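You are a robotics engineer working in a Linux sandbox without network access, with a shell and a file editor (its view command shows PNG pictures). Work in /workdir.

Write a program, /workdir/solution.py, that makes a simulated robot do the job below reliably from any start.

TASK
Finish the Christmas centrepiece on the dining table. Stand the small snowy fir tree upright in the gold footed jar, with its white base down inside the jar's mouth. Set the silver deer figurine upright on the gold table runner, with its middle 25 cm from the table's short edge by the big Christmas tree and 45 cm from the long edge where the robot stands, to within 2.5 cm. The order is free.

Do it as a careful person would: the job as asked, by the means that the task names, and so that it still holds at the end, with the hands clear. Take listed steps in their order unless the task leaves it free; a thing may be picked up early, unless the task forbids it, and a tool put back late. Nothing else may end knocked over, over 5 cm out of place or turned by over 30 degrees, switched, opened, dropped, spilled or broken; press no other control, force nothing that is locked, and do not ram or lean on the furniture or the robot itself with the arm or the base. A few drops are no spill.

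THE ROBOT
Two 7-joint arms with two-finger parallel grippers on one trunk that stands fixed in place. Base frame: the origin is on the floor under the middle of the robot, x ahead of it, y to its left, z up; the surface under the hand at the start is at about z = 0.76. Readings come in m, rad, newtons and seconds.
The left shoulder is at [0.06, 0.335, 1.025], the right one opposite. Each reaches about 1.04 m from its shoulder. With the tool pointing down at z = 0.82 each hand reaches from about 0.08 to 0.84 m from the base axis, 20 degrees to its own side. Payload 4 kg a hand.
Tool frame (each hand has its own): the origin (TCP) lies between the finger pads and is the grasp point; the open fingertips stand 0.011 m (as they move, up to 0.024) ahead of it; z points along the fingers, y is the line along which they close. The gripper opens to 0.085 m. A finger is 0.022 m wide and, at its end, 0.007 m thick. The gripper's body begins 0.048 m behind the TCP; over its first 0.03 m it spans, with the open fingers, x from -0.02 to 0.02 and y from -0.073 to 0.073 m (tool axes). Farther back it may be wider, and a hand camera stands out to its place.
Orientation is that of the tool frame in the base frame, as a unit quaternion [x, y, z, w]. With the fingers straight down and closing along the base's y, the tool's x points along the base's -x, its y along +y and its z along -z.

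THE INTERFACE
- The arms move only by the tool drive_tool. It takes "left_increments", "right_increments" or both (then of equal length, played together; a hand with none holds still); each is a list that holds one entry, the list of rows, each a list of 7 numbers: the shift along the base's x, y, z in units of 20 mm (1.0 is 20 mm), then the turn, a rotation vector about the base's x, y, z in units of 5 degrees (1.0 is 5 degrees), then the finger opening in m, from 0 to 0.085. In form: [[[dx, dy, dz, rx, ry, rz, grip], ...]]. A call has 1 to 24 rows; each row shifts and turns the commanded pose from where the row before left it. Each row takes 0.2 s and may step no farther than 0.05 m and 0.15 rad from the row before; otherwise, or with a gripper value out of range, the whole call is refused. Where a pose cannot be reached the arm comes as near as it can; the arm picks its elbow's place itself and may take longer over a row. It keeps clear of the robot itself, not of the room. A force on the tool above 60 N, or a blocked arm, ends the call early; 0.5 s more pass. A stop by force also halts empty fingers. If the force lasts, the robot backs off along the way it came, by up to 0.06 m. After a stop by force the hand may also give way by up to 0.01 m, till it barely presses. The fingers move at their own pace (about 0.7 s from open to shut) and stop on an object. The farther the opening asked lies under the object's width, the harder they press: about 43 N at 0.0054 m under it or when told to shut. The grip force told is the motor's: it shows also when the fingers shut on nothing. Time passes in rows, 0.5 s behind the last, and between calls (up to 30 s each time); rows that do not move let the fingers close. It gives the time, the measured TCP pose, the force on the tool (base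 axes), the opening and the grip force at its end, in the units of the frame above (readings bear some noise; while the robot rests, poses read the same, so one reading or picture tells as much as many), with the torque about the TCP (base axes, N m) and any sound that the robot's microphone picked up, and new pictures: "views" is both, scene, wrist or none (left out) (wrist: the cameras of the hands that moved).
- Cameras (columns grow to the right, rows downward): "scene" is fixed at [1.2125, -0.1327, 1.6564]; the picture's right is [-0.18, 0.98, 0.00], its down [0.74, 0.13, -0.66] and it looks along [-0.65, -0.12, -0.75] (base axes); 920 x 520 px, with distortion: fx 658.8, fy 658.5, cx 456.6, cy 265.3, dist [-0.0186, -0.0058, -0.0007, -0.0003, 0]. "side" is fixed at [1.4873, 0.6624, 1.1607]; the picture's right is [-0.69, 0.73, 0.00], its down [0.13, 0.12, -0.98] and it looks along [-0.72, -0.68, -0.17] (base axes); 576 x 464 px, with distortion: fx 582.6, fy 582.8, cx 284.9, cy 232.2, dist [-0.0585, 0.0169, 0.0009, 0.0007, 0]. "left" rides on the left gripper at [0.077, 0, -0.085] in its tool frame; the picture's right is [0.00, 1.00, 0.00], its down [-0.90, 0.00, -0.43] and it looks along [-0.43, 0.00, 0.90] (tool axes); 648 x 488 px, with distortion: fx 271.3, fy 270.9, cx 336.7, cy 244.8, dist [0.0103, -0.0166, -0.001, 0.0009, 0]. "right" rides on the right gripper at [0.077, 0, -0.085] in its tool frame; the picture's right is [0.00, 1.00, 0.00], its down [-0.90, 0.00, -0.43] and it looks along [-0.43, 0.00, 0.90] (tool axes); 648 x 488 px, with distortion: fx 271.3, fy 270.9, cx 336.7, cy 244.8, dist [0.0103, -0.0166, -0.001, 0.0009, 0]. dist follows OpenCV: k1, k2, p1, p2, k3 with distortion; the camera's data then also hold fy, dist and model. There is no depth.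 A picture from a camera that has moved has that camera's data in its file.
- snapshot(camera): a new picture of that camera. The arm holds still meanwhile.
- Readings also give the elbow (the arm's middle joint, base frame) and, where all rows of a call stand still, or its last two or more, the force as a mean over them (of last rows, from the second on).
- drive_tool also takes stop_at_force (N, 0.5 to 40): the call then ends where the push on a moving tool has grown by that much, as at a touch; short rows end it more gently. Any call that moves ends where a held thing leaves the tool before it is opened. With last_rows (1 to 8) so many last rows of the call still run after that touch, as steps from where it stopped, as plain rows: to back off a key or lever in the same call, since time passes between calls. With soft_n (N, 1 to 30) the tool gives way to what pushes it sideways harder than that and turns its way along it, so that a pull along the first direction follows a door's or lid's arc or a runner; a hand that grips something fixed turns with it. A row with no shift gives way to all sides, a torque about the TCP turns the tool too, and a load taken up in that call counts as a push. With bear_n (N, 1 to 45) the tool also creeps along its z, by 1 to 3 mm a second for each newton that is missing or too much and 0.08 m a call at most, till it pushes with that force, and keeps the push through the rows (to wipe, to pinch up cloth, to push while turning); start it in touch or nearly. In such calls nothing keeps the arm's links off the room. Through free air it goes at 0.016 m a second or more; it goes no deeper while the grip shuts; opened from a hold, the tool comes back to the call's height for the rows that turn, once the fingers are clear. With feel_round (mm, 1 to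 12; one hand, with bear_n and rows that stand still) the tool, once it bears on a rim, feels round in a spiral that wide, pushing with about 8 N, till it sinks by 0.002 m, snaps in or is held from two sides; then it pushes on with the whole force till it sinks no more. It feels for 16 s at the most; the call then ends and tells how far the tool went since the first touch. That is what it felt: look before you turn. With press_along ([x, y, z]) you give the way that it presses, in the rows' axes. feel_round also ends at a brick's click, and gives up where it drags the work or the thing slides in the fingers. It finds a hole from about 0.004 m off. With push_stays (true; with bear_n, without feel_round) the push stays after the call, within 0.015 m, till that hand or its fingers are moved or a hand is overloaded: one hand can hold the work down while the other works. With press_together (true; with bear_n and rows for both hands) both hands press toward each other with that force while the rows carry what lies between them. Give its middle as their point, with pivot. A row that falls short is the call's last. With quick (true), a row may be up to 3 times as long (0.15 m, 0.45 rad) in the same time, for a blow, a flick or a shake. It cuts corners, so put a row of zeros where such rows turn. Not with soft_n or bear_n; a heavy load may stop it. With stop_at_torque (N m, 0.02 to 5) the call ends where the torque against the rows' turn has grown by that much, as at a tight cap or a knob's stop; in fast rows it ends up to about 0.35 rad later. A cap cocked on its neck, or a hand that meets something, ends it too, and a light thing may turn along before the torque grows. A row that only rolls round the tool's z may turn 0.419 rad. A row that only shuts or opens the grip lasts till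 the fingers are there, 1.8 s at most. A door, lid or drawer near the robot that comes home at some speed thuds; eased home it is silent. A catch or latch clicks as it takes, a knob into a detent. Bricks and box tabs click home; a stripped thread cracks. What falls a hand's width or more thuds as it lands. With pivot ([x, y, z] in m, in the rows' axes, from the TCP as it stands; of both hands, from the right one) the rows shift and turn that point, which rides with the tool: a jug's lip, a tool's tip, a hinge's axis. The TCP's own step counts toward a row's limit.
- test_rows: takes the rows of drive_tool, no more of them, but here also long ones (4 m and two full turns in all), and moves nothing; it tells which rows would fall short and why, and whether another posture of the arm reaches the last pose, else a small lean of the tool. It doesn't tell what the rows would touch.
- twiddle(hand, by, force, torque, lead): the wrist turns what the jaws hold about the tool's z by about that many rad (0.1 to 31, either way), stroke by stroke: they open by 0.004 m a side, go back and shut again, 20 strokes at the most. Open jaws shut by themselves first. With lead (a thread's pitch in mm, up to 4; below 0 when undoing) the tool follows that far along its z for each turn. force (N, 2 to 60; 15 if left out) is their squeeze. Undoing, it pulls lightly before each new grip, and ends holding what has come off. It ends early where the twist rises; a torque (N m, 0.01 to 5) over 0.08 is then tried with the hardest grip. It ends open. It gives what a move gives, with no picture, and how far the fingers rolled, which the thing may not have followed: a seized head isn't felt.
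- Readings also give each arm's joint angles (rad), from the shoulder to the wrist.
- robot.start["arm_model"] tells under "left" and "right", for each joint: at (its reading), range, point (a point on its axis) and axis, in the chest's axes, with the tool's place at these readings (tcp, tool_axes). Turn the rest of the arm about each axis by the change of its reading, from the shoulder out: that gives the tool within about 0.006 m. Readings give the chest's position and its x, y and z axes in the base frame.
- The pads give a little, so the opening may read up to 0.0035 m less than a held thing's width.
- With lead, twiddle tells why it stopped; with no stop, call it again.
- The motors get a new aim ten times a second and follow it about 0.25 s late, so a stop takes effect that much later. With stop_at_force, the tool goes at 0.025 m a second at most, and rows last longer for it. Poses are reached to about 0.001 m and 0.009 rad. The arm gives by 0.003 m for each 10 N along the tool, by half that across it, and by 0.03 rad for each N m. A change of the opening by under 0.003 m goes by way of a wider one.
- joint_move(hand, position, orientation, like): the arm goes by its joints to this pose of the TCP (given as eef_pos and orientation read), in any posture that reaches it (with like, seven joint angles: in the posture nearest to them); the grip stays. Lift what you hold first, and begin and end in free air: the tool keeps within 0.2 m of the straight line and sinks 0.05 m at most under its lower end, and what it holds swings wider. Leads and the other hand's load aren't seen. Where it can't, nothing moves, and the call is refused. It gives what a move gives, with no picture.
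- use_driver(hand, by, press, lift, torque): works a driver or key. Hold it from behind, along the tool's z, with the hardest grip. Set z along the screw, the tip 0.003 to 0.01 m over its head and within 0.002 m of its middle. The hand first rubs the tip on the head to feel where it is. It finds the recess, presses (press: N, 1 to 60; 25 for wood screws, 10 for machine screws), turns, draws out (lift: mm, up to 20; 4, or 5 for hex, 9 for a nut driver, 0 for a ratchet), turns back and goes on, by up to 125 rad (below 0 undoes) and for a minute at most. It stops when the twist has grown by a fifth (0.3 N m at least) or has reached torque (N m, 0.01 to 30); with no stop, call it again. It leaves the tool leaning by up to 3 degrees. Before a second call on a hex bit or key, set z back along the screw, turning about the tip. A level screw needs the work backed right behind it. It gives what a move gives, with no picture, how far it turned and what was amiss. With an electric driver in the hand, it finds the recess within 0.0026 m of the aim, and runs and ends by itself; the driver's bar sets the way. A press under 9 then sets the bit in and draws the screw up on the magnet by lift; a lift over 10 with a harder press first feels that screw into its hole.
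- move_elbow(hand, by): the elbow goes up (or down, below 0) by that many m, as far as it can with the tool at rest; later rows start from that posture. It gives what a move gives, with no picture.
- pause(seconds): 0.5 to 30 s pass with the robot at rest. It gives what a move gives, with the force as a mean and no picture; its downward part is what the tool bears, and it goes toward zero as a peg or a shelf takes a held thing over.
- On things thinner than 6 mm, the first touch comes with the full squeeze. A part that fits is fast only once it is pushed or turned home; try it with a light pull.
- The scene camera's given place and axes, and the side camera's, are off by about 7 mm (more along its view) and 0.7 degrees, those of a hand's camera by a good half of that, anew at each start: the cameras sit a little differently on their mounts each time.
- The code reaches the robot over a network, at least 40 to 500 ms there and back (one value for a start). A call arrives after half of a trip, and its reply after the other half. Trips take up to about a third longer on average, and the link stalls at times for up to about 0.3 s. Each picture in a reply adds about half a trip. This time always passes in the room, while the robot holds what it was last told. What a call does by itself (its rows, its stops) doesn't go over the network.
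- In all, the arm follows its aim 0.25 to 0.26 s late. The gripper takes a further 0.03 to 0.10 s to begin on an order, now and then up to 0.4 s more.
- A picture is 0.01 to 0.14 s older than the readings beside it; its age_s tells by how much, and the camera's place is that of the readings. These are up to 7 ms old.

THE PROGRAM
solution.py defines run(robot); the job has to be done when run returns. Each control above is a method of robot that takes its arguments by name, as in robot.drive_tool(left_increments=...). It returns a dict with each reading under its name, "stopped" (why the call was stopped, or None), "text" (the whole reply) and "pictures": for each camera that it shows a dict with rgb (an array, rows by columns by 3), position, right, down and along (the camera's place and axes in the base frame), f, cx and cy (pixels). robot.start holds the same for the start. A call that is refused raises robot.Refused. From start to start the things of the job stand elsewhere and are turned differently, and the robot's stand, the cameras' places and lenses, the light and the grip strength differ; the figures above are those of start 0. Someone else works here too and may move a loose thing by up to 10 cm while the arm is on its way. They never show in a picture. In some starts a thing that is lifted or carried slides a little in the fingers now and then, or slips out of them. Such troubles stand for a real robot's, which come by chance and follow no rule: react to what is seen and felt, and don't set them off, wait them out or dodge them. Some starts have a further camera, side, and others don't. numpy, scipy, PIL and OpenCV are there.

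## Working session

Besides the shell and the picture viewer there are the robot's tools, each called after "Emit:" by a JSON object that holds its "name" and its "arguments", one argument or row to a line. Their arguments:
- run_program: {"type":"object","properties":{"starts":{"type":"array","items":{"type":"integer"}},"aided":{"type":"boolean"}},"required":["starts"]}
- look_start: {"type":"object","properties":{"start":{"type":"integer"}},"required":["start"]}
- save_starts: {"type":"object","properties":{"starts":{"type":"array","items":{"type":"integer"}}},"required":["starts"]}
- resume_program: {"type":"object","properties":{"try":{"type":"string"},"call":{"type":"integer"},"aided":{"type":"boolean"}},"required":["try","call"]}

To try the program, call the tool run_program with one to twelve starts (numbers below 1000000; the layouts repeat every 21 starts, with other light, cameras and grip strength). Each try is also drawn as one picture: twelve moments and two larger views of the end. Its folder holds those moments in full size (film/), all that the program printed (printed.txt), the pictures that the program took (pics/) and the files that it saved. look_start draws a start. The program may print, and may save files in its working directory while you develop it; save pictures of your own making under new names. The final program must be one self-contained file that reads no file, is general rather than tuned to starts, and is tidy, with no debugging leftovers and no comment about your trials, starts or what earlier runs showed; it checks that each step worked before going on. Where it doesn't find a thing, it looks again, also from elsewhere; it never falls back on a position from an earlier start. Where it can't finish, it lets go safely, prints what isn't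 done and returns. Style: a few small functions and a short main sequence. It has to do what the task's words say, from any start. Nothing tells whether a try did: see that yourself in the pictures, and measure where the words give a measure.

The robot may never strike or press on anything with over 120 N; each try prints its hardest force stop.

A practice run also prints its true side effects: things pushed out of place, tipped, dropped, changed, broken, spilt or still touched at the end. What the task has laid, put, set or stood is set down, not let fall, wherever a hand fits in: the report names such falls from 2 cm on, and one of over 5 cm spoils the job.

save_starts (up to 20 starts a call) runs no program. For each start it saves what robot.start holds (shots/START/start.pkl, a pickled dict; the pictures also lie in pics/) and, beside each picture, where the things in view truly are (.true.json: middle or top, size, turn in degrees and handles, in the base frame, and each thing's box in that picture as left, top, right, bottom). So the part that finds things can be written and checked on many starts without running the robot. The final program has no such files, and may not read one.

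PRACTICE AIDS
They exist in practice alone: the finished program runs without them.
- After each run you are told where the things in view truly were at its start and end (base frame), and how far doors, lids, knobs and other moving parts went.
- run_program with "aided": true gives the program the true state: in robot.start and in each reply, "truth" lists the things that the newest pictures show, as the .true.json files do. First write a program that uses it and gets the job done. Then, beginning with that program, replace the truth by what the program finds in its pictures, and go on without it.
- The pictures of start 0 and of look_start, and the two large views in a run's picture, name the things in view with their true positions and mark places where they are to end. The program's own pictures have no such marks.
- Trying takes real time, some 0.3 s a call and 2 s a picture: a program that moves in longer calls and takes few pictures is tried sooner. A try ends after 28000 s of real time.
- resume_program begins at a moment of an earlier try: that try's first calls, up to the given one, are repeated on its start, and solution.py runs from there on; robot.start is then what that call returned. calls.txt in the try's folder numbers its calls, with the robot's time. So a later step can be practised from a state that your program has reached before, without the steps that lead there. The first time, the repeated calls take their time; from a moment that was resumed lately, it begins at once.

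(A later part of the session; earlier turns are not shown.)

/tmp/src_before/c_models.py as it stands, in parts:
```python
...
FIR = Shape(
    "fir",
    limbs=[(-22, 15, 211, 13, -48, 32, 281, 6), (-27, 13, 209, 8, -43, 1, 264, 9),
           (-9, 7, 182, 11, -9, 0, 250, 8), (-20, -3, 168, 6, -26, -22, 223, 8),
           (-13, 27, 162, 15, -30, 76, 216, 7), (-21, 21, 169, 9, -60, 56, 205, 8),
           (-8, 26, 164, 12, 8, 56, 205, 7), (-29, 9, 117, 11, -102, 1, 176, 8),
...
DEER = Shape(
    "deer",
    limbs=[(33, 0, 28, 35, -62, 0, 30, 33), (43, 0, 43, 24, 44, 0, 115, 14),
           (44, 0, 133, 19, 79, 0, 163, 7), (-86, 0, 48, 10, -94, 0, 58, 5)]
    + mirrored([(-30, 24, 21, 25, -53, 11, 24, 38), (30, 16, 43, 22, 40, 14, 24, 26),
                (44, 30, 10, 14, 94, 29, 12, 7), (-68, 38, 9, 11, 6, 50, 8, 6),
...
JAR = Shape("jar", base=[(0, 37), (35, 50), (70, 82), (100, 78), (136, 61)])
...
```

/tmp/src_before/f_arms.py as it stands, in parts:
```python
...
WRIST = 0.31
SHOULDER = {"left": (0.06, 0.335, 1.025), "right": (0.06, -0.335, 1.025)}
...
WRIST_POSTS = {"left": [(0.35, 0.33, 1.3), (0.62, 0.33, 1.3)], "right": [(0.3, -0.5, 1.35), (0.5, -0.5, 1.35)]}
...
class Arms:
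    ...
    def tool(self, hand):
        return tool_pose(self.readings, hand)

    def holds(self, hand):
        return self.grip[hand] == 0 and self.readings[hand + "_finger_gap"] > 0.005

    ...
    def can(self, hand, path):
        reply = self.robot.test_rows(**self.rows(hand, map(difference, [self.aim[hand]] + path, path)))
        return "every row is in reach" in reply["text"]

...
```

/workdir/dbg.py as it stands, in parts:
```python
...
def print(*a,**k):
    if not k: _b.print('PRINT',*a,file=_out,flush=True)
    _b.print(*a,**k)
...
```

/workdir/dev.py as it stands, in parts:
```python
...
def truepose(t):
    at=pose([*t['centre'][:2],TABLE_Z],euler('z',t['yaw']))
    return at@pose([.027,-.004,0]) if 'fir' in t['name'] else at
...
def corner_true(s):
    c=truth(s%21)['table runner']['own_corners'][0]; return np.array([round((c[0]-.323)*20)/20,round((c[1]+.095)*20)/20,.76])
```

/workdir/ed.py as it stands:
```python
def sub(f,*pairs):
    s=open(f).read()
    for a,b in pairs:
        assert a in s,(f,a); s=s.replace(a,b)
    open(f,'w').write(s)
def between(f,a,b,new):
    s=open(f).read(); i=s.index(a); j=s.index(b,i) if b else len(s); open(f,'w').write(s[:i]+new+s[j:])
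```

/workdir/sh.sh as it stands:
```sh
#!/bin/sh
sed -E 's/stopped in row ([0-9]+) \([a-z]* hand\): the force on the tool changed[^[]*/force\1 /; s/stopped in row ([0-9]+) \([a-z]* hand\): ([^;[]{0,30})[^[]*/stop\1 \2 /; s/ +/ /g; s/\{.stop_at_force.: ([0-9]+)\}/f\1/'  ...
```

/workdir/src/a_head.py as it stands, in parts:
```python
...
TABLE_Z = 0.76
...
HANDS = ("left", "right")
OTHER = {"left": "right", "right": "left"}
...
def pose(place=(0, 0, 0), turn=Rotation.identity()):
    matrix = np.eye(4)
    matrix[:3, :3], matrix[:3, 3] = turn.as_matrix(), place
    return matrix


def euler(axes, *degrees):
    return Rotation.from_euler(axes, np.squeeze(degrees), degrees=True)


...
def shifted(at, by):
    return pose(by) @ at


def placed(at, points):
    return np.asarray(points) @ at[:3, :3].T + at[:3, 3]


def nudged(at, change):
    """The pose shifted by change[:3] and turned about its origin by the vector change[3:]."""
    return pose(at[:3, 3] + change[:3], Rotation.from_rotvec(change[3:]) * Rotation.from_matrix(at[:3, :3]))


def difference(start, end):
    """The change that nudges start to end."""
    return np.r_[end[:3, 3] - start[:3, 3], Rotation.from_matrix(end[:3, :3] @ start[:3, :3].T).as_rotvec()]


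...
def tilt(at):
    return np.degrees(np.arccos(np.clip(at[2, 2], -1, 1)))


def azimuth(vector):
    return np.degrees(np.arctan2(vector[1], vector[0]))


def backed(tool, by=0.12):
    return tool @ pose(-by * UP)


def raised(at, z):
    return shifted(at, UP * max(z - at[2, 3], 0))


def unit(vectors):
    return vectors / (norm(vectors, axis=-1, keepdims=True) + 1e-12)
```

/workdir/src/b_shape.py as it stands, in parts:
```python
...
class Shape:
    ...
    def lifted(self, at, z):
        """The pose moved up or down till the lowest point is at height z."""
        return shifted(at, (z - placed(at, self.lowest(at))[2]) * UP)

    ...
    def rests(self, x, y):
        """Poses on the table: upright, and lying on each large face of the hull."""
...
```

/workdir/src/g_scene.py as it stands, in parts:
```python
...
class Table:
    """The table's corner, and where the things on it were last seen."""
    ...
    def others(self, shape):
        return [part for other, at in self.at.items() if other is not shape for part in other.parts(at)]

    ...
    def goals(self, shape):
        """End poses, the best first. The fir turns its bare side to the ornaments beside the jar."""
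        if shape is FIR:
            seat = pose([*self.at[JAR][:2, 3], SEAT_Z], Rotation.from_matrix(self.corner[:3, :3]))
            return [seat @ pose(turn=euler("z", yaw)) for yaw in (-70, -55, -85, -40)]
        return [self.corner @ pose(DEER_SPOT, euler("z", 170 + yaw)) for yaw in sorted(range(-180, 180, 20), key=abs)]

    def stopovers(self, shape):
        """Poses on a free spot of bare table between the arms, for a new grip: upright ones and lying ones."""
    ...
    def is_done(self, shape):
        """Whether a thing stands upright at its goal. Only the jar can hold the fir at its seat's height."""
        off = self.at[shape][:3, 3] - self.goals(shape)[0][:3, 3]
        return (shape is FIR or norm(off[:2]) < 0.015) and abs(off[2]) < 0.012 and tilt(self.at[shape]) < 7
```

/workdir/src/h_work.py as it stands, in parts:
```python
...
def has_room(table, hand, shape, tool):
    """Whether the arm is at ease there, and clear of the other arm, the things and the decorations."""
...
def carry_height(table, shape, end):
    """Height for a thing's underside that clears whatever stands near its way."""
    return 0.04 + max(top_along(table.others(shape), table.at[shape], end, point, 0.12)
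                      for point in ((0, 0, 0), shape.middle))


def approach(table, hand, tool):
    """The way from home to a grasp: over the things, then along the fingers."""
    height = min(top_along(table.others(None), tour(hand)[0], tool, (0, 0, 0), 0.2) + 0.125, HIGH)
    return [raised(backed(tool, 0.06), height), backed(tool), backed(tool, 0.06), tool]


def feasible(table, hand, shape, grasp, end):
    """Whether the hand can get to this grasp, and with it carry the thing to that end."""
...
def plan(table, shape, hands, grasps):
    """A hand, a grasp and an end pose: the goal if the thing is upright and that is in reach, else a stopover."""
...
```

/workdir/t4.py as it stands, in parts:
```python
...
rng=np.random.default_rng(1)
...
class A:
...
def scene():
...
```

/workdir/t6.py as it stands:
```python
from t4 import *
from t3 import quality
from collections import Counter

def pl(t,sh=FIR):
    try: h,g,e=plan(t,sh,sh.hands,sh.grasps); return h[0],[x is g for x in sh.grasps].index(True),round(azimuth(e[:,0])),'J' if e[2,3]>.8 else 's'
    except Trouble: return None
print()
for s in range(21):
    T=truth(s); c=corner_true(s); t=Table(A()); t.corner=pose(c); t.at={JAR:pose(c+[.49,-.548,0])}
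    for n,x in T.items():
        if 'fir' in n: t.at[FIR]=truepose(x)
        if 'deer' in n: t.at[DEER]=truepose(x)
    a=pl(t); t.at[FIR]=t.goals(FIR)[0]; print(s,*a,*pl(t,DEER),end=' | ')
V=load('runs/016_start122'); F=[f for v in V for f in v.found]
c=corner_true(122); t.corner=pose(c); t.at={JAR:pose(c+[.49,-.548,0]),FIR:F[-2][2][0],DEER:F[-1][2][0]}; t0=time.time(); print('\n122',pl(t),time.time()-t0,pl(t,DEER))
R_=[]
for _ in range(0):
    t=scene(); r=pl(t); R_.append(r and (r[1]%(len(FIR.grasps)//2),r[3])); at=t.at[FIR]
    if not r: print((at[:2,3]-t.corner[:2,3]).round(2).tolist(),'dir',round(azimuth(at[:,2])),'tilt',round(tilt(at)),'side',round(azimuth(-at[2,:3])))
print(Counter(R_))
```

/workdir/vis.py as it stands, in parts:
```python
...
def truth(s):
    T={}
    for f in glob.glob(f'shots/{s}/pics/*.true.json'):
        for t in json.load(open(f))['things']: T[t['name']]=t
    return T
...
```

View /workdir/runs/019_start129/film.png

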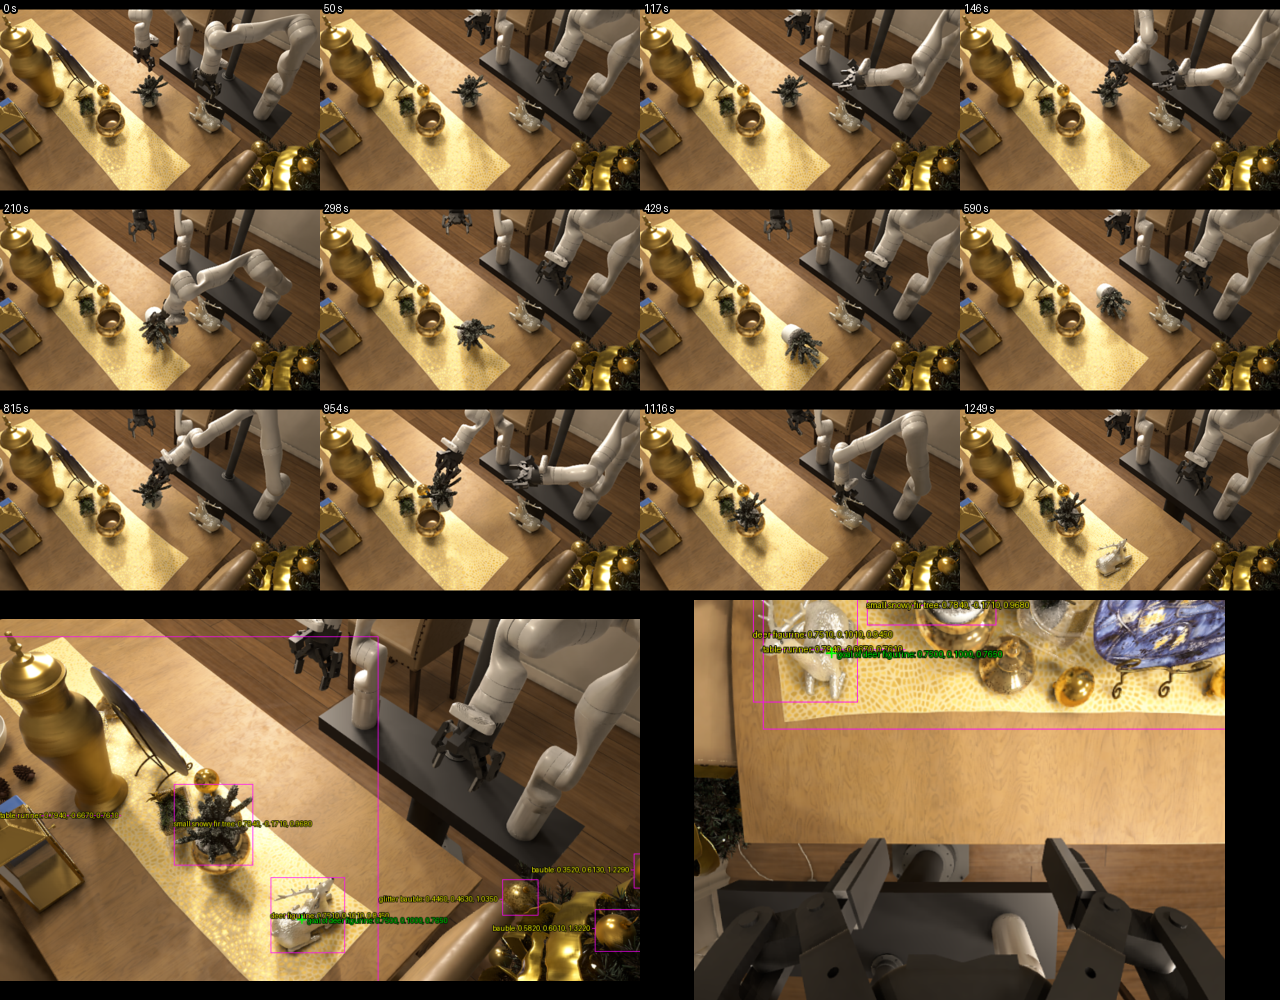

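```bash
cd /workdir; grep -B14 -A14 "PRINT" runs/019_start131/out.txt | grep -v shot | ./sh.sh 150; echo; grep -B12 -A14 "PRINT" runs/019_start136/out.txt | grep -E "LOCATE|PRINT|FAIL" | ./sh.sh 150; echo; cat runs/01[569]_*/printed.txt | sort | uniq -c | sort -rn | head -20
```

```text
LOCATE deer 10 [0.411 0.18 0.759] yaw -90 tilt 0.2 q 0.97 6.3s
 114 left [0.42 0.22 1.2 ] hd 0 p 70 OK [ 0.1 0. -0.1 0. 0.1 0. ] F [-1.0, 0.2, -0.6] gap 0.0852 q [ 0.1 -0.1 -0.3 1.5 0.1 1.4 -0.4] () 
 115 left SWING [0.42 0.22 1.2 ] hd 0 p 70 None [ 0. 0.1 0. 0.1 0.2 -0.1] q [ 0.1 -0.1 -0.3 1.5 0.1 1.4 -0.4]
 116 right [ 0.42 -0.22 1.2 ] hd 0 p 70 OK [-0. 0. 0.1 0. 0. 0. ] F [-0.2, 0.8, 0.0] gap 0.0853 q [ 0.1 -0.1 -0.3 1.5 0.1 1.4 -0.4] () 
 116 right SWING [ 0.42 -0.22 1.2 ] hd 0 p 70 None [ 0.1 0.1 0.3 -0.1 0.1 0.3] q [ 0.1 -0.1 -0.3 1.5 0.1 1.4 -0.4]
PLAN fir right grasp [-0.027 0.01 0.232] hd 55 p 45 end [ 0.79 -0.198 0.822] yaw -70 tilt 0.0
 120 left [0.373 0.068 1.136] hd -85 p 32 OK [ 0.3 -0.7 -0.3 -0.3 0.2 0.1] F [-0.5, 0.7, 0.0] gap 0.0852 q [ 0.3 0. 0.4 2. -1.1 1.3 2. ] () 
 128 right [ 0.417 -0.269 1.17 ] hd 139 p 44 OK [-0.4 -0.1 -0.8 0.6 -1.3 -1.9] F [0.6, 0.5, 0.3] gap 0.0853 q [ 2.4 -0.9 1.5 1.1 0.2 2. 1.6] () {'forc
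 129 left [0.373 0.068 1.136] hd -85 p 32 OK [ 0.3 -0.7 -0.4 -0.1 0.2 -0.2] F [-0.1, -0.4, 0.1] gap 0.0852 q [ 0.3 0. 0.3 2. -1.1 1.3 2. ] () 
LOCATE fir 2 [ 0.397 -0.217 0.757] yaw 85 tilt 0.9 q 0.88 0.4s
 134 right [ 0.449 -0.293 1.075] hd 141 p 46 FAIL None [-33. 24.1 93.7 2.6 -1.3 -2.1] F [0.0, 0.0, 0.2] gap 0.0853 q [ 2.4 -0.9 1.5 1.1 0.2 2. 1.6] ()
PRINT Trying again: the hand was stopped on its way to the fir
 135 right [ 0.416 -0.269 1.169] hd 136 p 45 OK [0. 0. 0. 0. 0. 0.] F [0.1, 0.1, 0.1] gap 0.0853 q [ 2.4 -0.9 1.5 1.1 0.2 2. 1.6] () 
 136 right [ 0.477 -0.328 1.254] hd 136 p 45 FAIL None [-59.4 58. -82.1 0.1 0. 0.4] F [0.1, -0.4, -0.5] gap 0.0853 q [ 2.4 -0.8 1.7 1.1 0. 2.1 1.8] (0
 137 right [ 0.418 -0.253 1.2 ] hd 136 p 45 FAIL None [ -0.2 -15.7 -24.4 -0. -0.4 -0.6] F [-0.6, -0.3, 1.0] gap 0.0853 q [ 2.4 -0.8 1.8 1.1 0. 2.1 1.8
 144 right SWING [ 0.42 -0.22 1.2 ] hd 0 p 70 None [ 0.4 -0.2 0.4 0. 0.3 -0. ] q [ 0.1 -0.1 -0.2 1.5 0.1 1.4 -0.4]
 146 left [0.519 0.082 1.144] hd -112 p 30 OK [-0.7 -0.7 1.5 0.1 0.3 -0.2] F [0.4, -0.3, 1.1] gap 0.0852 q [ 0.2 0.7 0.3 1.1 -1.1 1.9 2. ] () 
 149 left [0.373 0.068 1.136] hd -85 p 32 OK [-0.2 -0.3 -0.4 -0.4 0. 0.1] F [-0.5, 0.2, 0.3] gap 0.0852 q [ 0.3 0. 0.3 2. -1.1 1.3 2. ] () 
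 154 right [ 0.449 -0.36 1.156] hd 110 p 53 OK [ 0.4 -0.1 -1. 0.3 -0.1 -0.1] F [0.0, 0.4, 0.1] gap 0.0853 q [-0.3 0.5 0.2 1.1 -0.6 2. 2.3] () 
 158 right [ 0.348 -0.361 1.156] hd 71 p 53 OK [ 0.6 0.4 -0.7 0.2 -0.4 -0.2] F [0.0, -0.4, -0.7] gap 0.0853 q [-0.4 -0. 0.3 1.7 -0.6 1.7 2. ] () 
LOCATE fir 4 [ 0.397 -0.215 0.759] yaw 85 tilt 0.3 q 0.89 2.6s
 163 left [0.388 0.119 1.2 ] hd -85 p 32 OK [ 0.8 -0.2 -0.2 -0.1 0. 0.1] F [0.6, -1.0, -0.2] gap 0.0852 q [ 0.2 0. 0.4 1.8 -1. 1.5 1.8] () 

LOCATE fir 2 [ 0.433 -0.156 0.756] yaw 74 tilt 0.8 q 0.92 0.3s
LOCATE fir 2 [ 0.456 -0.177 0.765] yaw 67 tilt 3.0 q 0.13 0.6s
LOCATE fir 3 [ 0.449 -0.177 0.763] yaw 68 tilt 3.7 q 0.14 0.9s
PRINT Trying again: the fir is not where it was expected
 143 right [ 0.522 -0.306 1.16 ] hd 129 p 46 FAIL None [-18.1 25.4 -32.1 -0.2 -0.1 -0. ] F [1.1, 0.2, -0.4] gap 0.0854 q [-0.5 0.9 -1. 0.8 -0. 2.1 1.8
 144 right [ 0.476 -0.261 1.2 ] hd 129 p 46 FAIL None [ 25.7 -19.9 -65.5 0.5 -0.4 -0.5] F [0.4, -0.1, -0.1] gap 0.0854 q [-0.5 0.9 -1. 0.8 -0. 2. 1.8]
LOCATE fir 4 [ 0.452 -0.237 0.798] yaw 40 tilt 71.4 q 0.91 2.5s

     13 Trying again: the fir is not where it was expected
      6 The deer has slid in the fingers; setting it down for a new grip.
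      5 Trying again: the deer is not where it was expected
      3 Trying again: the fir is not in the fingers
      2 Trying again: the deer has moved
      2 Not done: the deer is not in its place (there is no way to move the deer).
      1 Trying again: there is no way to move the fir
      1 Trying again: the hand was stopped on its way to the fir
      1 Trying again: the deer is not in the fingers
      1 Not done: the fir is not in its place (there is no way to move the fir).
      1 Not done: the fir is not in its place (the fir, the jar or the table's corner was not found).
```

```bash
cd /workdir && cat src/h_work.py | sed -n 1,62p; grep -n "def stopovers" -A12 src/g_scene.py; cat kin.py | head -60
```

```text
# ---------------------------------------------------------------- planning

def has_room(table, hand, shape, tool):
    """Whether the arm is at ease there, and clear of the other arm, the things and the decorations."""
    wrist, other = backed(tool, WRIST)[:3, 3], WRIST_POSTS[OTHER[hand]][0]
    depth, beside, above = placed(inv(table.corner), wrist)
    x, y, z = placed(inv(tool), np.concatenate(table.others(shape))).T
    at_ease = 0.26 < norm(wrist - SHOULDER[hand]) < 0.72
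    off_other = norm(wrist - other) > 0.3 and tool[:3, 2] @ unit(tool[:3, 3] - other) < 0.88
    off_decorations = beside < min(0, above - 0.45) and (depth < 0.41 or beside > -0.63 and above > 0.33)
    off_table = above > 0.18 and tool[2, 3] - 0.06 * abs(tool[2, 1]) > TABLE_Z + 0.02
    in_the_way = (abs(x) < 0.025) & (abs(y) < 0.06) & (z < 0.015) | (np.hypot(x, y) < 0.09) & (z < -0.06)
    return at_ease and off_other and off_decorations and off_table and not in_the_way.any()


def top_along(parts, start, end, point, margin):
    """Height of the highest part within this margin of a point that rides from the pose start to end."""
    way = KDTree([placed(nudged(start, change), point)[:2] for change in np.linspace(0, difference(start, end), 20)])
    points = np.concatenate(parts)
    return points[way.query(points[:, :2])[0] < margin, 2].max(initial=TABLE_Z)


def carry_height(table, shape, end):
    """Height for a thing's underside that clears whatever stands near its way."""
    return 0.04 + max(top_along(table.others(shape), table.at[shape], end, point, 0.12)
                      for point in ((0, 0, 0), shape.middle))


def approach(table, hand, tool):
    """The way from home to a grasp: over the things, then along the fingers."""
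    height = min(top_along(table.others(None), tour(hand)[0], tool, (0, 0, 0), 0.2) + 0.125, HIGH)
    return [raised(backed(tool, 0.06), height), backed(tool), backed(tool, 0.06), tool]


def feasible(table, hand, shape, grasp, end):
    """Whether the hand can get to this grasp, and with it carry the thing to that end."""
    start, finish, held = table.at[shape] @ grasp, end @ grasp, table.arms.holds(hand)
    if not (has_room(table, hand, shape, finish) and (held or start[2, 2] < -0.55 and has_room(table, hand, shape, start))):
        return False
    above = shape.lifted(end, carry_height(table, shape, end)) @ grasp
    path = ([] if held else approach(table, hand, start)) + [raised(start, above[2, 3]), above, finish, backed(finish)]
    return all(has_room(table, hand, shape, tool) for tool in path) and table.arms.can(hand, path)


def plan(table, shape, hands, grasps):
    """A hand, a grasp and an end pose: the goal if the thing is upright and that is in reach, else a stopover."""
    direct = product(hands, table.goals(shape), grasps) if tilt(table.at[shape]) < 35 else []
    indirect = [map(reversed, product(grasps, ends, hands)) for ends in table.stopovers(shape)]
    for hand, end, grasp in chain(direct, *indirect):
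        if feasible(table, hand, shape, grasp, end):
            return hand, grasp, end
    raise Trouble(f"there is no way to move the {shape.name}")


# ---------------------------------------------------------------- the job

def reach_for(table, hand, shape, grasp):
    """Put the open fingers round a thing, checking on the way that it is still there."""
    arms = table.arms
    arms.watch(OTHER[hand], table.at[shape], 0)
    for stage, leeway in enumerate((0.03, 0.03, 0.02, 0.008)):
        tool = table.at[shape] @ grasp
86:    def stopovers(self, shape):
87-        """Poses on a free spot of bare table between the arms, for a new grip: upright ones and lying ones."""
88-        at, taken = self.at[shape], KDTree(np.concatenate(self.others(shape))[:, :2])
89-        spot = min((self.corner @ pose((0.21, y, 0)) for y in np.arange(-0.75, -0.15, 0.03)),
90-                   key=lambda spot: abs(spot[1, 3] + 0.15) - 10 * min(taken.query(spot[:2, 3])[0], 0.2))
91-        lying = pose(turn=euler("z", -azimuth(at[:, 2]))) @ shifted(at, [*-placed(at, shape.middle)[:2], -TABLE_Z])
92-        return ([spot @ pose(turn=euler("z", yaw - 30)) for yaw in sorted(range(-180, 180, 30), key=abs)],
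93-                [spot @ pose(turn=euler("z", yaw)) @ lying for yaw in (90, -90, 60, -60, 120, -120, 30, -30)])
94-
95-    def in_jar(self, shape):
96-        return shape is FIR and near(self.at[FIR], shifted(self.at[JAR], 0.08 * UP), 0.045, 181)
97-
98-    def is_done(self, shape):
import numpy as np,pickle
from scipy.spatial.transform import Rotation as Rot
from scipy.optimize import least_squares
AM=pickle.load(open('/workdir/shots/0/start.pkl','rb'))['arm_model']
def fk(h,q):
    m=AM[h];R=np.eye(3);t=np.zeros(3);pts=[]
    for a,p,ax,qq in zip(m['at'],m['point'],m['axis'],q):
        p=np.array(p);pts.append(R@p+t+[0,0,1.0248]); r=Rot.from_rotvec(np.array(ax)*(qq-a)).as_matrix(); t=t+R@(p-r@p);R=R@r
    return R@m['tcp']+t+[0,0,1.0248],Rot.from_matrix(R@np.array(m['tool_axes']).T),np.array(pts)
def ik(h,pos,rot,q0):
    lo,hi=np.array(AM[h]['range']).T
    def f(q):
        p,r,_=fk(h,q); return np.r_[p-pos,.3*(r*rot.inv()).as_rotvec(),.002*(q-q0)]
    s=least_squares(f,np.clip(q0,lo+.01,hi-.01),bounds=(lo,hi)); return s.x,np.linalg.norm(s.fun[:6])
```

```bash
cd /workdir && cat > /tmp/e3.py <<'EOF'
from ed import *
between('src/g_scene.py','    def stopovers','    def in_jar','''    def stopovers(self, shape):
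        """Poses for a new grip, on the free spot of bare table nearest the goal: upright ones and lying ones."""
        taken, goal = KDTree(np.concatenate(self.others(shape))[:, :2]), self.goals(shape)[0]
        spot = min((self.corner @ pose((0.21, y, 0)) for y in np.arange(-0.75, -0.15, 0.03)),
                   key=lambda spot: norm((spot - goal)[:2, 3]) - 10 * min(taken.query(spot[:2, 3])[0], 0.2))
        rest = min(shape.rests(0, 0), key=lambda rest: norm(difference(self.at[shape], rest)[3:]))
        lying = pose(turn=euler("z", -azimuth(rest[:, 2]))) @ shifted(rest, [*-placed(rest, shape.middle)[:2], -TABLE_Z])
        return ([spot @ pose(turn=euler("z", yaw - 30)) for yaw in sorted(range(-180, 180, 30), key=abs)],
                [spot @ pose(turn=euler("z", yaw)) @ lying for yaw in (90, -90, 60, -60, 120, -120, 30, -30)])

''')
between('src/h_work.py','def feasible','def plan','''def feasible(table, hand, shape, grasp, end):
    """Whether the hand can get to this grasp, and with it carry the thing to that end at a safe height."""
    start, finish, held = table.at[shape] @ grasp, end @ grasp, table.arms.holds(hand)
    if not (held or start[2, 2] < -0.55 and has_room(table, hand, shape, start)):
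        return False
    if not has_room(table, hand, shape, finish):
        return False
    height = carry_height(table, shape, end)
    above = shape.lifted(end, height) @ grasp
    way_in, way_out = [] if held else approach(table, hand, start), [above, finish, backed(finish)]
    return (height < TABLE_Z + 0.25 and all(has_room(table, hand, shape, tool) for tool in way_in + way_out)
            and table.arms.can(hand, way_in + [raised(start, above[2, 3])] + way_out))


''')
EOF
PYTHONPATH=. python /tmp/e3.py && time python t6.py
```

```text
0 r 0 -70 J l 0 170 s | 1 r 0 -70 J l 0 170 s | 2 r 0 -70 J l 0 170 s | 3 r 0 -70 J l 0 170 s | 4 r 0 -70 J l 0 170 s | 5 r 0 -70 J l 0 170 s | 6 r 1 -70 J l 0 170 s | 7 r 0 -70 J l 0 170 s | 8 r 3 -55 J l 0 170 s | 9 r 0 -70 J l 0 170 s | 10 r 0 -70 J l 0 170 s | 11 r 0 -70 J l 0 170 s | 12 r 0 -70 J l 0 170 s | 13 r 0 -70 J l 0 170 s | 14 r 0 -70 J l 0 170 s | 15 r 1 -70 J l 0 170 s | 16 r 0 -70 J l 0 170 s | 17 r 0 -70 J l 0 170 s | 18 r 0 -70 J l 0 170 s | 19 r 0 -70 J l 0 170 s | 20 r 0 -70 J l 0 170 s | 
122 ('r', 24, -30, 's') 0.3304135799407959 None
Counter()
real	0m7.656s
user	0m6.869s
sys	0m0.603s
```

```bash
cd /workdir && cat > t14.py <<'EOF'
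from t4 import *
from collections import Counter
import t4
def sim(t,sh):
    seq=''
    for i in range(6):
        try: h,g,e=plan(t,sh,sh.hands,sh.grasps)
        except Trouble: return seq+'X'
        seq+=h[0]+('_' if tilt(e)>5 else ''); t.at[sh]=e
        if t.is_done(sh): return seq
    return seq+'LOOP'
def base():
    s=rng.integers(21); T=truth(s); c=corner_true(s); t=Table(A()); t.corner=pose(c); t.at={JAR:pose(c+[.49,-.548,0])}
    for n,x in T.items():
        if 'fir' in n: t.at[FIR]=truepose(x)
        if 'deer' in n: t.at[DEER]=truepose(x)
    t.s=s; return t
def jog(t,sh,R=.12):
    while True:
        a=rng.uniform(0,6.28); at=nudged(t.at[sh],np.r_[rng.uniform(.04,R)*np.array([np.cos(a),np.sin(a)]),0,0,0,rng.normal()*.6])
        o=KDTree(np.concatenate(t.others(sh)))
        if at[0,3]>t.corner[0,3]+.04 and o.query(placed(at,sh.points[::7]))[0].min()>.003: t.at[sh]=at; return
for mode in sys.argv[1:]:
    C=Counter()
    for _ in range(60):
        t=base(); sh=DEER if 'deer' in mode else FIR
        if sh is DEER: t.at[FIR]=t.goals(FIR)[0]
        jog(t,sh,.3 if 'far' in mode else .12)
        if mode=='deerside':
            rs=[r for r in DEER.rests(*t.at[DEER][:2,3]) if 20<tilt(r)<120]; t.at[DEER]=rs[rng.integers(len(rs))]
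        if mode=='lying':
            t=scene(); del t.others; t.s=-1
        at=t.at[sh]; r=sim(t,sh); C[r]+=1
        if r[-1] in 'XP': print('  ',t.s,t.corner[:2,3].tolist(),at[:2,3].round(2).tolist(),'yaw',round(azimuth(at[:,0])),'dir',round(azimuth(at[:,2])),'tilt',round(tilt(at)),r,t.at[sh][:2,3].round(2).tolist(),round(azimuth(t.at[sh][:,0])))
    print(mode,dict(C),flush=True)
EOF
(python t14.py deer deerfar deerside > o1.txt 2>&1 &) ; python t14.py fir firfar lying > o2.txt 2>&1; cat o1.txt o2.txt
```

```text
   17 [0.35, 0.35] [0.46, -0.03] yaw -65 dir 0 tilt 0 rlllllLOOP [0.56, 0.11] -30
   0 [0.35, 0.35] [0.46, -0.07] yaw -81 dir 0 tilt 0 rlllllLOOP [0.56, 0.11] -30
   0 [0.35, 0.35] [0.48, -0.01] yaw -64 dir 0 tilt 0 rlllllLOOP [0.56, 0.11] -30
deer {'l': 57, 'rlllllLOOP': 3}
   17 [0.35, 0.35] [0.45, -0.11] yaw -89 dir 0 tilt 0 rlllllLOOP [0.56, 0.11] -30
   14 [0.25, 0.35] [0.61, -0.0] yaw -84 dir 0 tilt 0 X [0.61, -0.0] -84
   2 [0.35, 0.4] [0.7, 0.03] yaw -43 dir 0 tilt 0 X [0.7, 0.03] -43
   14 [0.25, 0.35] [0.63, 0.03] yaw -109 dir 0 tilt 0 X [0.63, 0.03] -109
   0 [0.35, 0.35] [0.46, -0.13] yaw -56 dir 0 tilt 0 rlllllLOOP [0.56, 0.11] -30
   0 [0.35, 0.35] [0.51, -0.12] yaw -92 dir 0 tilt 0 rlllllLOOP [0.56, 0.11] -30
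deerfar {'l': 48, 'rlllllLOOP': 3, 'rl': 6, 'X': 3}
   4 [0.3, 0.4] [0.37, 0.15] yaw 108 dir -72 tilt 96 X [0.37, 0.15] 108
   10 [0.3, 0.4] [0.45, -0.03] yaw 81 dir 160 tilt 97 X [0.45, -0.03] 81
   2 [0.35, 0.4] [0.43, 0.16] yaw -33 dir -126 tilt 100 X [0.43, 0.16] -33
   12 [0.25, 0.35] [0.33, 0.07] yaw 99 dir 6 tilt 100 X [0.33, 0.07] 99
   19 [0.3, 0.35] [0.36, -0.03] yaw -32 dir -112 tilt 97 X [0.36, -0.03] -32
   12 [0.25, 0.35] [0.32, 0.01] yaw -128 dir 152 tilt 97 X [0.32, 0.01] -128
   18 [0.35, 0.4] [0.5, 0.21] yaw -92 dir -172 tilt 97 X [0.5, 0.21] -92
   2 [0.35, 0.4] [0.53, 0.09] yaw 19 dir 112 tilt 102 X [0.53, 0.09] 19
   16 [0.3, 0.4] [0.39, 0.07] yaw -72 dir -72 tilt 111 X [0.39, 0.07] -72
   11 [0.3, 0.35] [0.38, -0.03] yaw 58 dir 152 tilt 116 X [0.38, -0.03] 58
   0 [0.35, 0.35] [0.47, 0.09] yaw -87 dir -8 tilt 97 X [0.47, 0.09] -87
   10 [0.3, 0.4] [0.45, -0.01] yaw 171 dir 78 tilt 100 X [0.45, -0.01] 171
   18 [0.35, 0.4] [0.42, 0.15] yaw 170 dir 76 tilt 115 X [0.42, 0.15] 170
   1 [0.25, 0.35] [0.41, 0.14] yaw 0 dir 0 tilt 111 X [0.41, 0.14] 0
   12 [0.25, 0.35] [0.3, 0.04] yaw 28 dir -52 tilt 97 X [0.3, 0.04] 28
   9 [0.3, 0.35] [0.44, 0.09] yaw 139 dir -128 tilt 102 X [0.44, 0.09] 139
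   19 [0.3, 0.35] [0.47, 0.02] yaw 138 dir 49 tilt 94 X [0.47, 0.02] 138
   3 [0.3, 0.35] [0.4, 0.08] yaw -24 dir 156 tilt 96 X [0.4, 0.08] -24
   18 [0.35, 0.4] [0.39, 0.31] yaw -18 dir 71 tilt 94 X [0.39, 0.31] -18
   18 [0.35, 0.4] [0.39, 0.26] yaw -80 dir -160 tilt 97 X [0.39, 0.26] -80
   20 [0.35, 0.4] [0.45, 0.09] yaw -122 dir -28 tilt 116 X [0.45, 0.09] -122
   10 [0.3, 0.4] [0.42, 0.15] yaw 18 dir 107 tilt 94 X [0.42, 0.15] 18
   8 [0.25, 0.4] [0.4, 0.15] yaw 7 dir 100 tilt 102 X [0.4, 0.15] 7
   7 [0.3, 0.45] [0.45, 0.09] yaw 127 dir -140 tilt 102 X [0.45, 0.09] 127
   12 [0.25, 0.35] [0.39, 0.16] yaw -122 dir -28 tilt 116 X [0.39, 0.16] -122
   2 [0.35, 0.4] [0.4, 0.08] yaw -14 dir 80 tilt 116 X [0.4, 0.08] -14
   4 [0.3, 0.4] [0.45, 0.18] yaw -166 dir 100 tilt 115 X [0.45, 0.18] -166
   13 [0.3, 0.4] [0.45, 0.17] yaw -39 dir 40 tilt 97 X [0.45, 0.17] -39
   19 [0.3, 0.35] [0.45, -0.04] yaw 160 dir 80 tilt 97 X [0.45, -0.04] 160
   12 [0.25, 0.35] [0.31, 0.06] yaw -156 dir 24 tilt 96 X [0.31, 0.06] -156
   18 [0.35, 0.4] [0.41, 0.12] yaw -63 dir 16 tilt 97 X [0.41, 0.12] -63
   19 [0.3, 0.35] [0.46, 0.01] yaw -135 dir -56 tilt 97 X [0.46, 0.01] -135
   15 [0.3, 0.45] [0.48, 0.34] yaw -94 dir 172 tilt 115 X [0.48, 0.34] -94
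   0 [0.35, 0.35] [0.52, 0.07] yaw -46 dir -140 tilt 115 X [0.52, 0.07] -46
   10 [0.3, 0.4] [0.45, 0.06] yaw -39 dir 40 tilt 97 X [0.45, 0.06] -39
   12 [0.25, 0.35] [0.36, 0.21] yaw 7 dir 100 tilt 102 X [0.36, 0.21] 7
   2 [0.35, 0.4] [0.45, 0.12] yaw -20 dir -100 tilt 97 X [0.45, 0.12] -20
   12 [0.25, 0.35] [0.37, 0.13] yaw 12 dir 12 tilt 111 X [0.37, 0.13] 12
   19 [0.3, 0.35] [0.35, 0.07] yaw -89 dir 4 tilt 102 X [0.35, 0.07] -89
   2 [0.35, 0.4] [0.47, 0.23] yaw 75 dir -18 tilt 100 X [0.47, 0.23] 75
   12 [0.25, 0.35] [0.32, 0.18] yaw 166 dir -100 tilt 116 X [0.32, 0.18] 166
   6 [0.25, 0.4] [0.33, 0.2] yaw 160 dir 80 tilt 97 X [0.33, 0.2] 160
   12 [0.25, 0.35] [0.35, 0.15] yaw 146 dir 52 tilt 115 X [0.35, 0.15] 146
   2 [0.35, 0.4] [0.57, 0.12] yaw 126 dir 37 tilt 94 X [0.57, 0.12] 126
   19 [0.3, 0.35] [0.36, -0.03] yaw -48 dir 132 tilt 96 X [0.36, -0.03] -48
   12 [0.25, 0.35] [0.35, 0.13] yaw -69 dir -162 tilt 100 X [0.35, 0.13] -69
   15 [0.3, 0.45] [0.35, 0.23] yaw -84 dir -84 tilt 111 X [0.35, 0.23] -84
   17 [0.35, 0.35] [0.42, -0.02] yaw 171 dir 78 tilt 100 X [0.42, -0.02] 171
   14 [0.25, 0.35] [0.38, -0.0] yaw -27 dir 52 tilt 97 X [0.38, -0.0] -27
   5 [0.3, 0.35] [0.46, 0.12] yaw -75 dir 4 tilt 97 X [0.46, 0.12] -75
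   20 [0.35, 0.4] [0.42, 0.2] yaw -144 dir 36 tilt 96 X [0.42, 0.2] -144
   17 [0.35, 0.35] [0.54, -0.03] yaw 75 dir -18 tilt 100 X [0.54, -0.03] 75
   6 [0.25, 0.4] [0.32, 0.09] yaw -20 dir -100 tilt 97 X [0.32, 0.09] -20
   18 [0.35, 0.4] [0.48, 0.28] yaw 70 dir 164 tilt 116 X [0.48, 0.28] 70
deerside {'X': 54, 'rl': 4, 'll': 2}
fir {'rr': 5, 'r': 45, 'lr': 8, 'llr': 1, 'l': 1}
firfar {'r': 41, 'lr': 11, 'rr': 4, 'llr': 1, 'l': 3}
   -1 [0.35, 0.4] [0.64, 0.04] yaw -86 dir 137 tilt 62 X [0.64, 0.04] -86
   -1 [0.3, 0.35] [0.55, 0.03] yaw -100 dir -13 tilt 68 X [0.55, 0.03] -100
lying {'rr': 25, 'lrr': 2, 'r': 2, 'lr': 24, 'X': 2, 'rlr': 2, 'rl': 3}
```

```bash
cd /workdir && cat > t15.py <<'EOF'
import sys; sys.argv=sys.argv[:1]
from t14 import *
def why(table,hand,shape,tool):
    wrist, other = backed(tool, WRIST)[:3, 3], WRIST_POSTS[OTHER[hand]][0]
    depth, beside, above = placed(inv(table.corner), wrist)
    x, y, z = placed(inv(tool), np.concatenate(table.others(shape))).T
    return ''.join(k for k,v in dict(E=0.26 < norm(wrist - SHOULDER[hand]) < 0.72,O=norm(wrist - other) > 0.3,V=tool[:3, 2] @ unit(tool[:3, 3] - other) < 0.88,D=beside < min(0, above - 0.45) and (depth < 0.41 or beside > -0.63 and above > 0.33),T=above > 0.18 and tool[2, 3] - 0.06 * abs(tool[2, 1]) > TABLE_Z + 0.02,W=not ((abs(x) < 0.025) & (abs(y) < 0.06) & (z < 0.015) | (np.hypot(x, y) < 0.09) & (z < -0.06)).any()).items() if not v) or '-'
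if __name__=='__main__':
    c=corner_true(0); t=Table(A()); t.corner=pose(c); t.at={JAR:pose(c+[.49,-.548,0])}; t.at[FIR]=t.goals(FIR)[0]; t.at[DEER]=pose((.56,.11,.76),euler('z',-30))
    for g in DEER.grasps:
        st=t.at[DEER]@g; e=t.goals(DEER)[0]
        print([why(t,'left',DEER,x) for x in approach(t,'left',st)],why(t,'left',DEER,e@g),carry_height(t,DEER,e),feasible(t,'left',DEER,g,e))
    for r in DEER.rests(.45,.1)[::30]:
        print(round(tilt(r)),(-r[2,:3]).round(2).tolist(),[(round((r@g)[2,2],2),round((r@g)[2,3]-.76,3)) for g in DEER.grasps[4:6]])
    print([[ (g[:3,3]*1000).round().tolist(),round(azimuth(g[:,2]))] for g in DEER.grasps])
EOF
python t15.py
```

```text
['E', 'E', '-', '-'] - 0.8 False
['E', 'E', '-', '-'] - 0.8 False
['-', '-', '-', '-'] - 0.8 False
['-', '-', '-', '-'] E 0.8 False
['V', 'V', 'V', 'V'] ED 0.8 False
['ED', 'ED', 'D', 'D'] EVW 0.8 False
['V', 'V', 'V', 'V'] ED 0.8 False
['ED', 'ED', 'D', 'D'] EVW 0.8 False
0 [-0.0, -0.0, -1.0] [(np.float64(-0.5), np.float64(0.085)), (np.float64(-0.5), np.float64(0.085))]
96 [1.0, -0.0, 0.1] [(np.float64(0.05), np.float64(0.049)), (np.float64(0.05), np.float64(0.049))]
172 [-0.14, -0.0, 0.99] [(np.float64(0.5), np.float64(0.079)), (np.float64(0.49), np.float64(0.079))]
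102 [0.24, 0.95, 0.21] [(np.float64(-0.72), np.float64(0.031)), (np.float64(0.92), np.float64(0.031))]
97 [-0.84, -0.53, 0.12] [(np.float64(0.52), np.float64(0.117)), (np.float64(-0.4), np.float64(0.117))]
94 [-0.09, -0.99, 0.08] [(np.float64(0.9), np.float64(0.053)), (np.float64(-0.82), np.float64(0.053))]
115 [0.15, -0.89, 0.43] [(np.float64(0.99), np.float64(0.046)), (np.float64(-0.56), np.float64(0.046))]
100 [0.21, -0.96, 0.18] [(np.float64(0.92), np.float64(0.032)), (np.float64(-0.74), np.float64(0.032))]
111 [-0.93, -0.0, 0.37] [(np.float64(0.18), np.float64(0.123)), (np.float64(0.18), np.float64(0.123))]
94 [-0.09, 0.99, 0.08] [(np.float64(-0.82), np.float64(0.053)), (np.float64(0.9), np.float64(0.053))]
116 [0.15, 0.89, 0.43] [(np.float64(-0.56), np.float64(0.046)), (np.float64(0.99), np.float64(0.046))]
97 [-0.84, 0.53, 0.12] [(np.float64(-0.4), np.float64(0.117)), (np.float64(0.52), np.float64(0.117))]
[[[47.0, 0.0, 118.0], 180], [[47.0, 0.0, 118.0], 180], [[47.0, 0.0, 118.0], 180], [[47.0, 0.0, 118.0], 180], [[44.0, 0.0, 85.0], 90], [[44.0, 0.0, 85.0], -90], [[44.0, 0.0, 85.0], 90], [[44.0, 0.0, 85.0], -90]]
```

```bash
cd /workdir && python - <<'EOF'
from ed import *
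sub('src/g_scene.py',('''        return ([spot @ pose(turn=euler("z", yaw - 30)) for yaw in sorted(range(-180, 180, 30), key=abs)],
''','''        yaws = azimuth(goal[:, 0]) + 40 + np.array(sorted(range(-180, 180, 30), key=abs))
        return ([spot @ pose(turn=euler("z", yaw)) for yaw in yaws],
'''))
sub('t14.py',('if 20<tilt(r)<120]','if abs(r[2,1])>.85]'))
EOF
cat > t16.py <<'EOF'
from t15 import *
for _ in range(14):
    t=base(); t.at[FIR]=t.goals(FIR)[0]; jog(t,DEER)
    rs=[r for r in DEER.rests(*t.at[DEER][:2,3]) if abs(r[2,1])>.85]; at=t.at[DEER]=rs[rng.integers(len(rs))]
    g=min(DEER.grasps[4:6],key=lambda g:(at@g)[2,2]); st=at@g
    print(t.corner[:2,3].tolist(),at[:2,3].round(2).tolist(),round(azimuth(st[:,2])),[' '.join(why(t,h,DEER,x) for x in approach(t,h,st)) for h in HANDS],[sum(why(t,h,DEER,e@g)+why(t,h,DEER,backed(e@g))=='--' for e in t.stopovers(DEER)[0]) for h in HANDS],sim(t,DEER))
EOF
python t16.py; python t14.py deer deerfar | tail -8
```

```text
[0.3, 0.35] [0.44, 0.13] 143 ['E EW EDW ETW', 'E EW DW TW'] [1, 3] X
[0.3, 0.35] [0.37, 0.17] 29 ['- - - -', '- - - -'] [1, 3] rl
[0.35, 0.35] [0.4, 0.11] -169 ['- E - DT', 'E E E EDT'] [1, 3] X
[0.35, 0.4] [0.52, 0.22] 2 ['E E E ED', 'O - - D'] [1, 3] X
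[0.3, 0.4] [0.37, -0.01] -79 ['- E E E', 'OV OV OV OV'] [1, 3] X
[0.35, 0.4] [0.56, 0.14] -158 ['E ED ED ED', 'E ED ED ED'] [1, 4] X
[0.3, 0.35] [0.42, 0.13] -55 ['- ED ED ED', 'EOV EOD OVD OVD'] [1, 3] X
[0.25, 0.4] [0.35, 0.11] 118 ['- E V VT', '- - - T'] [1, 4] X
[0.35, 0.4] [0.52, 0.26] 14 ['- E E E', 'O - - -'] [1, 3] X
[0.3, 0.4] [0.4, 0.31] -49 ['D D ED EDT', 'EOD ED ED EDT'] [1, 3] X
[0.25, 0.35] [0.34, 0.04] 131 ['E EW EW TW', '- W W TW'] [1, 2] X
[0.25, 0.35] [0.32, 0.13] -52 ['D ED ED ED', 'EOD EOD EOD OD'] [2, 3] X
[0.3, 0.45] [0.44, 0.21] 125 ['- E - -', '- - - -'] [1, 3] rl
[0.35, 0.35] [0.39, 0.03] -26 ['E ED ED ED', '- D D D'] [2, 4] X
deer {'l': 57, 'rl': 3}
   14 [0.25, 0.35] [0.61, -0.0] yaw -84 dir 0 tilt 0 X [0.61, -0.0] -84
   2 [0.35, 0.4] [0.7, 0.03] yaw -43 dir 0 tilt 0 X [0.7, 0.03] -43
   14 [0.25, 0.35] [0.63, 0.03] yaw -109 dir 0 tilt 0 X [0.63, 0.03] -109
deerfar {'l': 48, 'rl': 9, 'X': 3}
```

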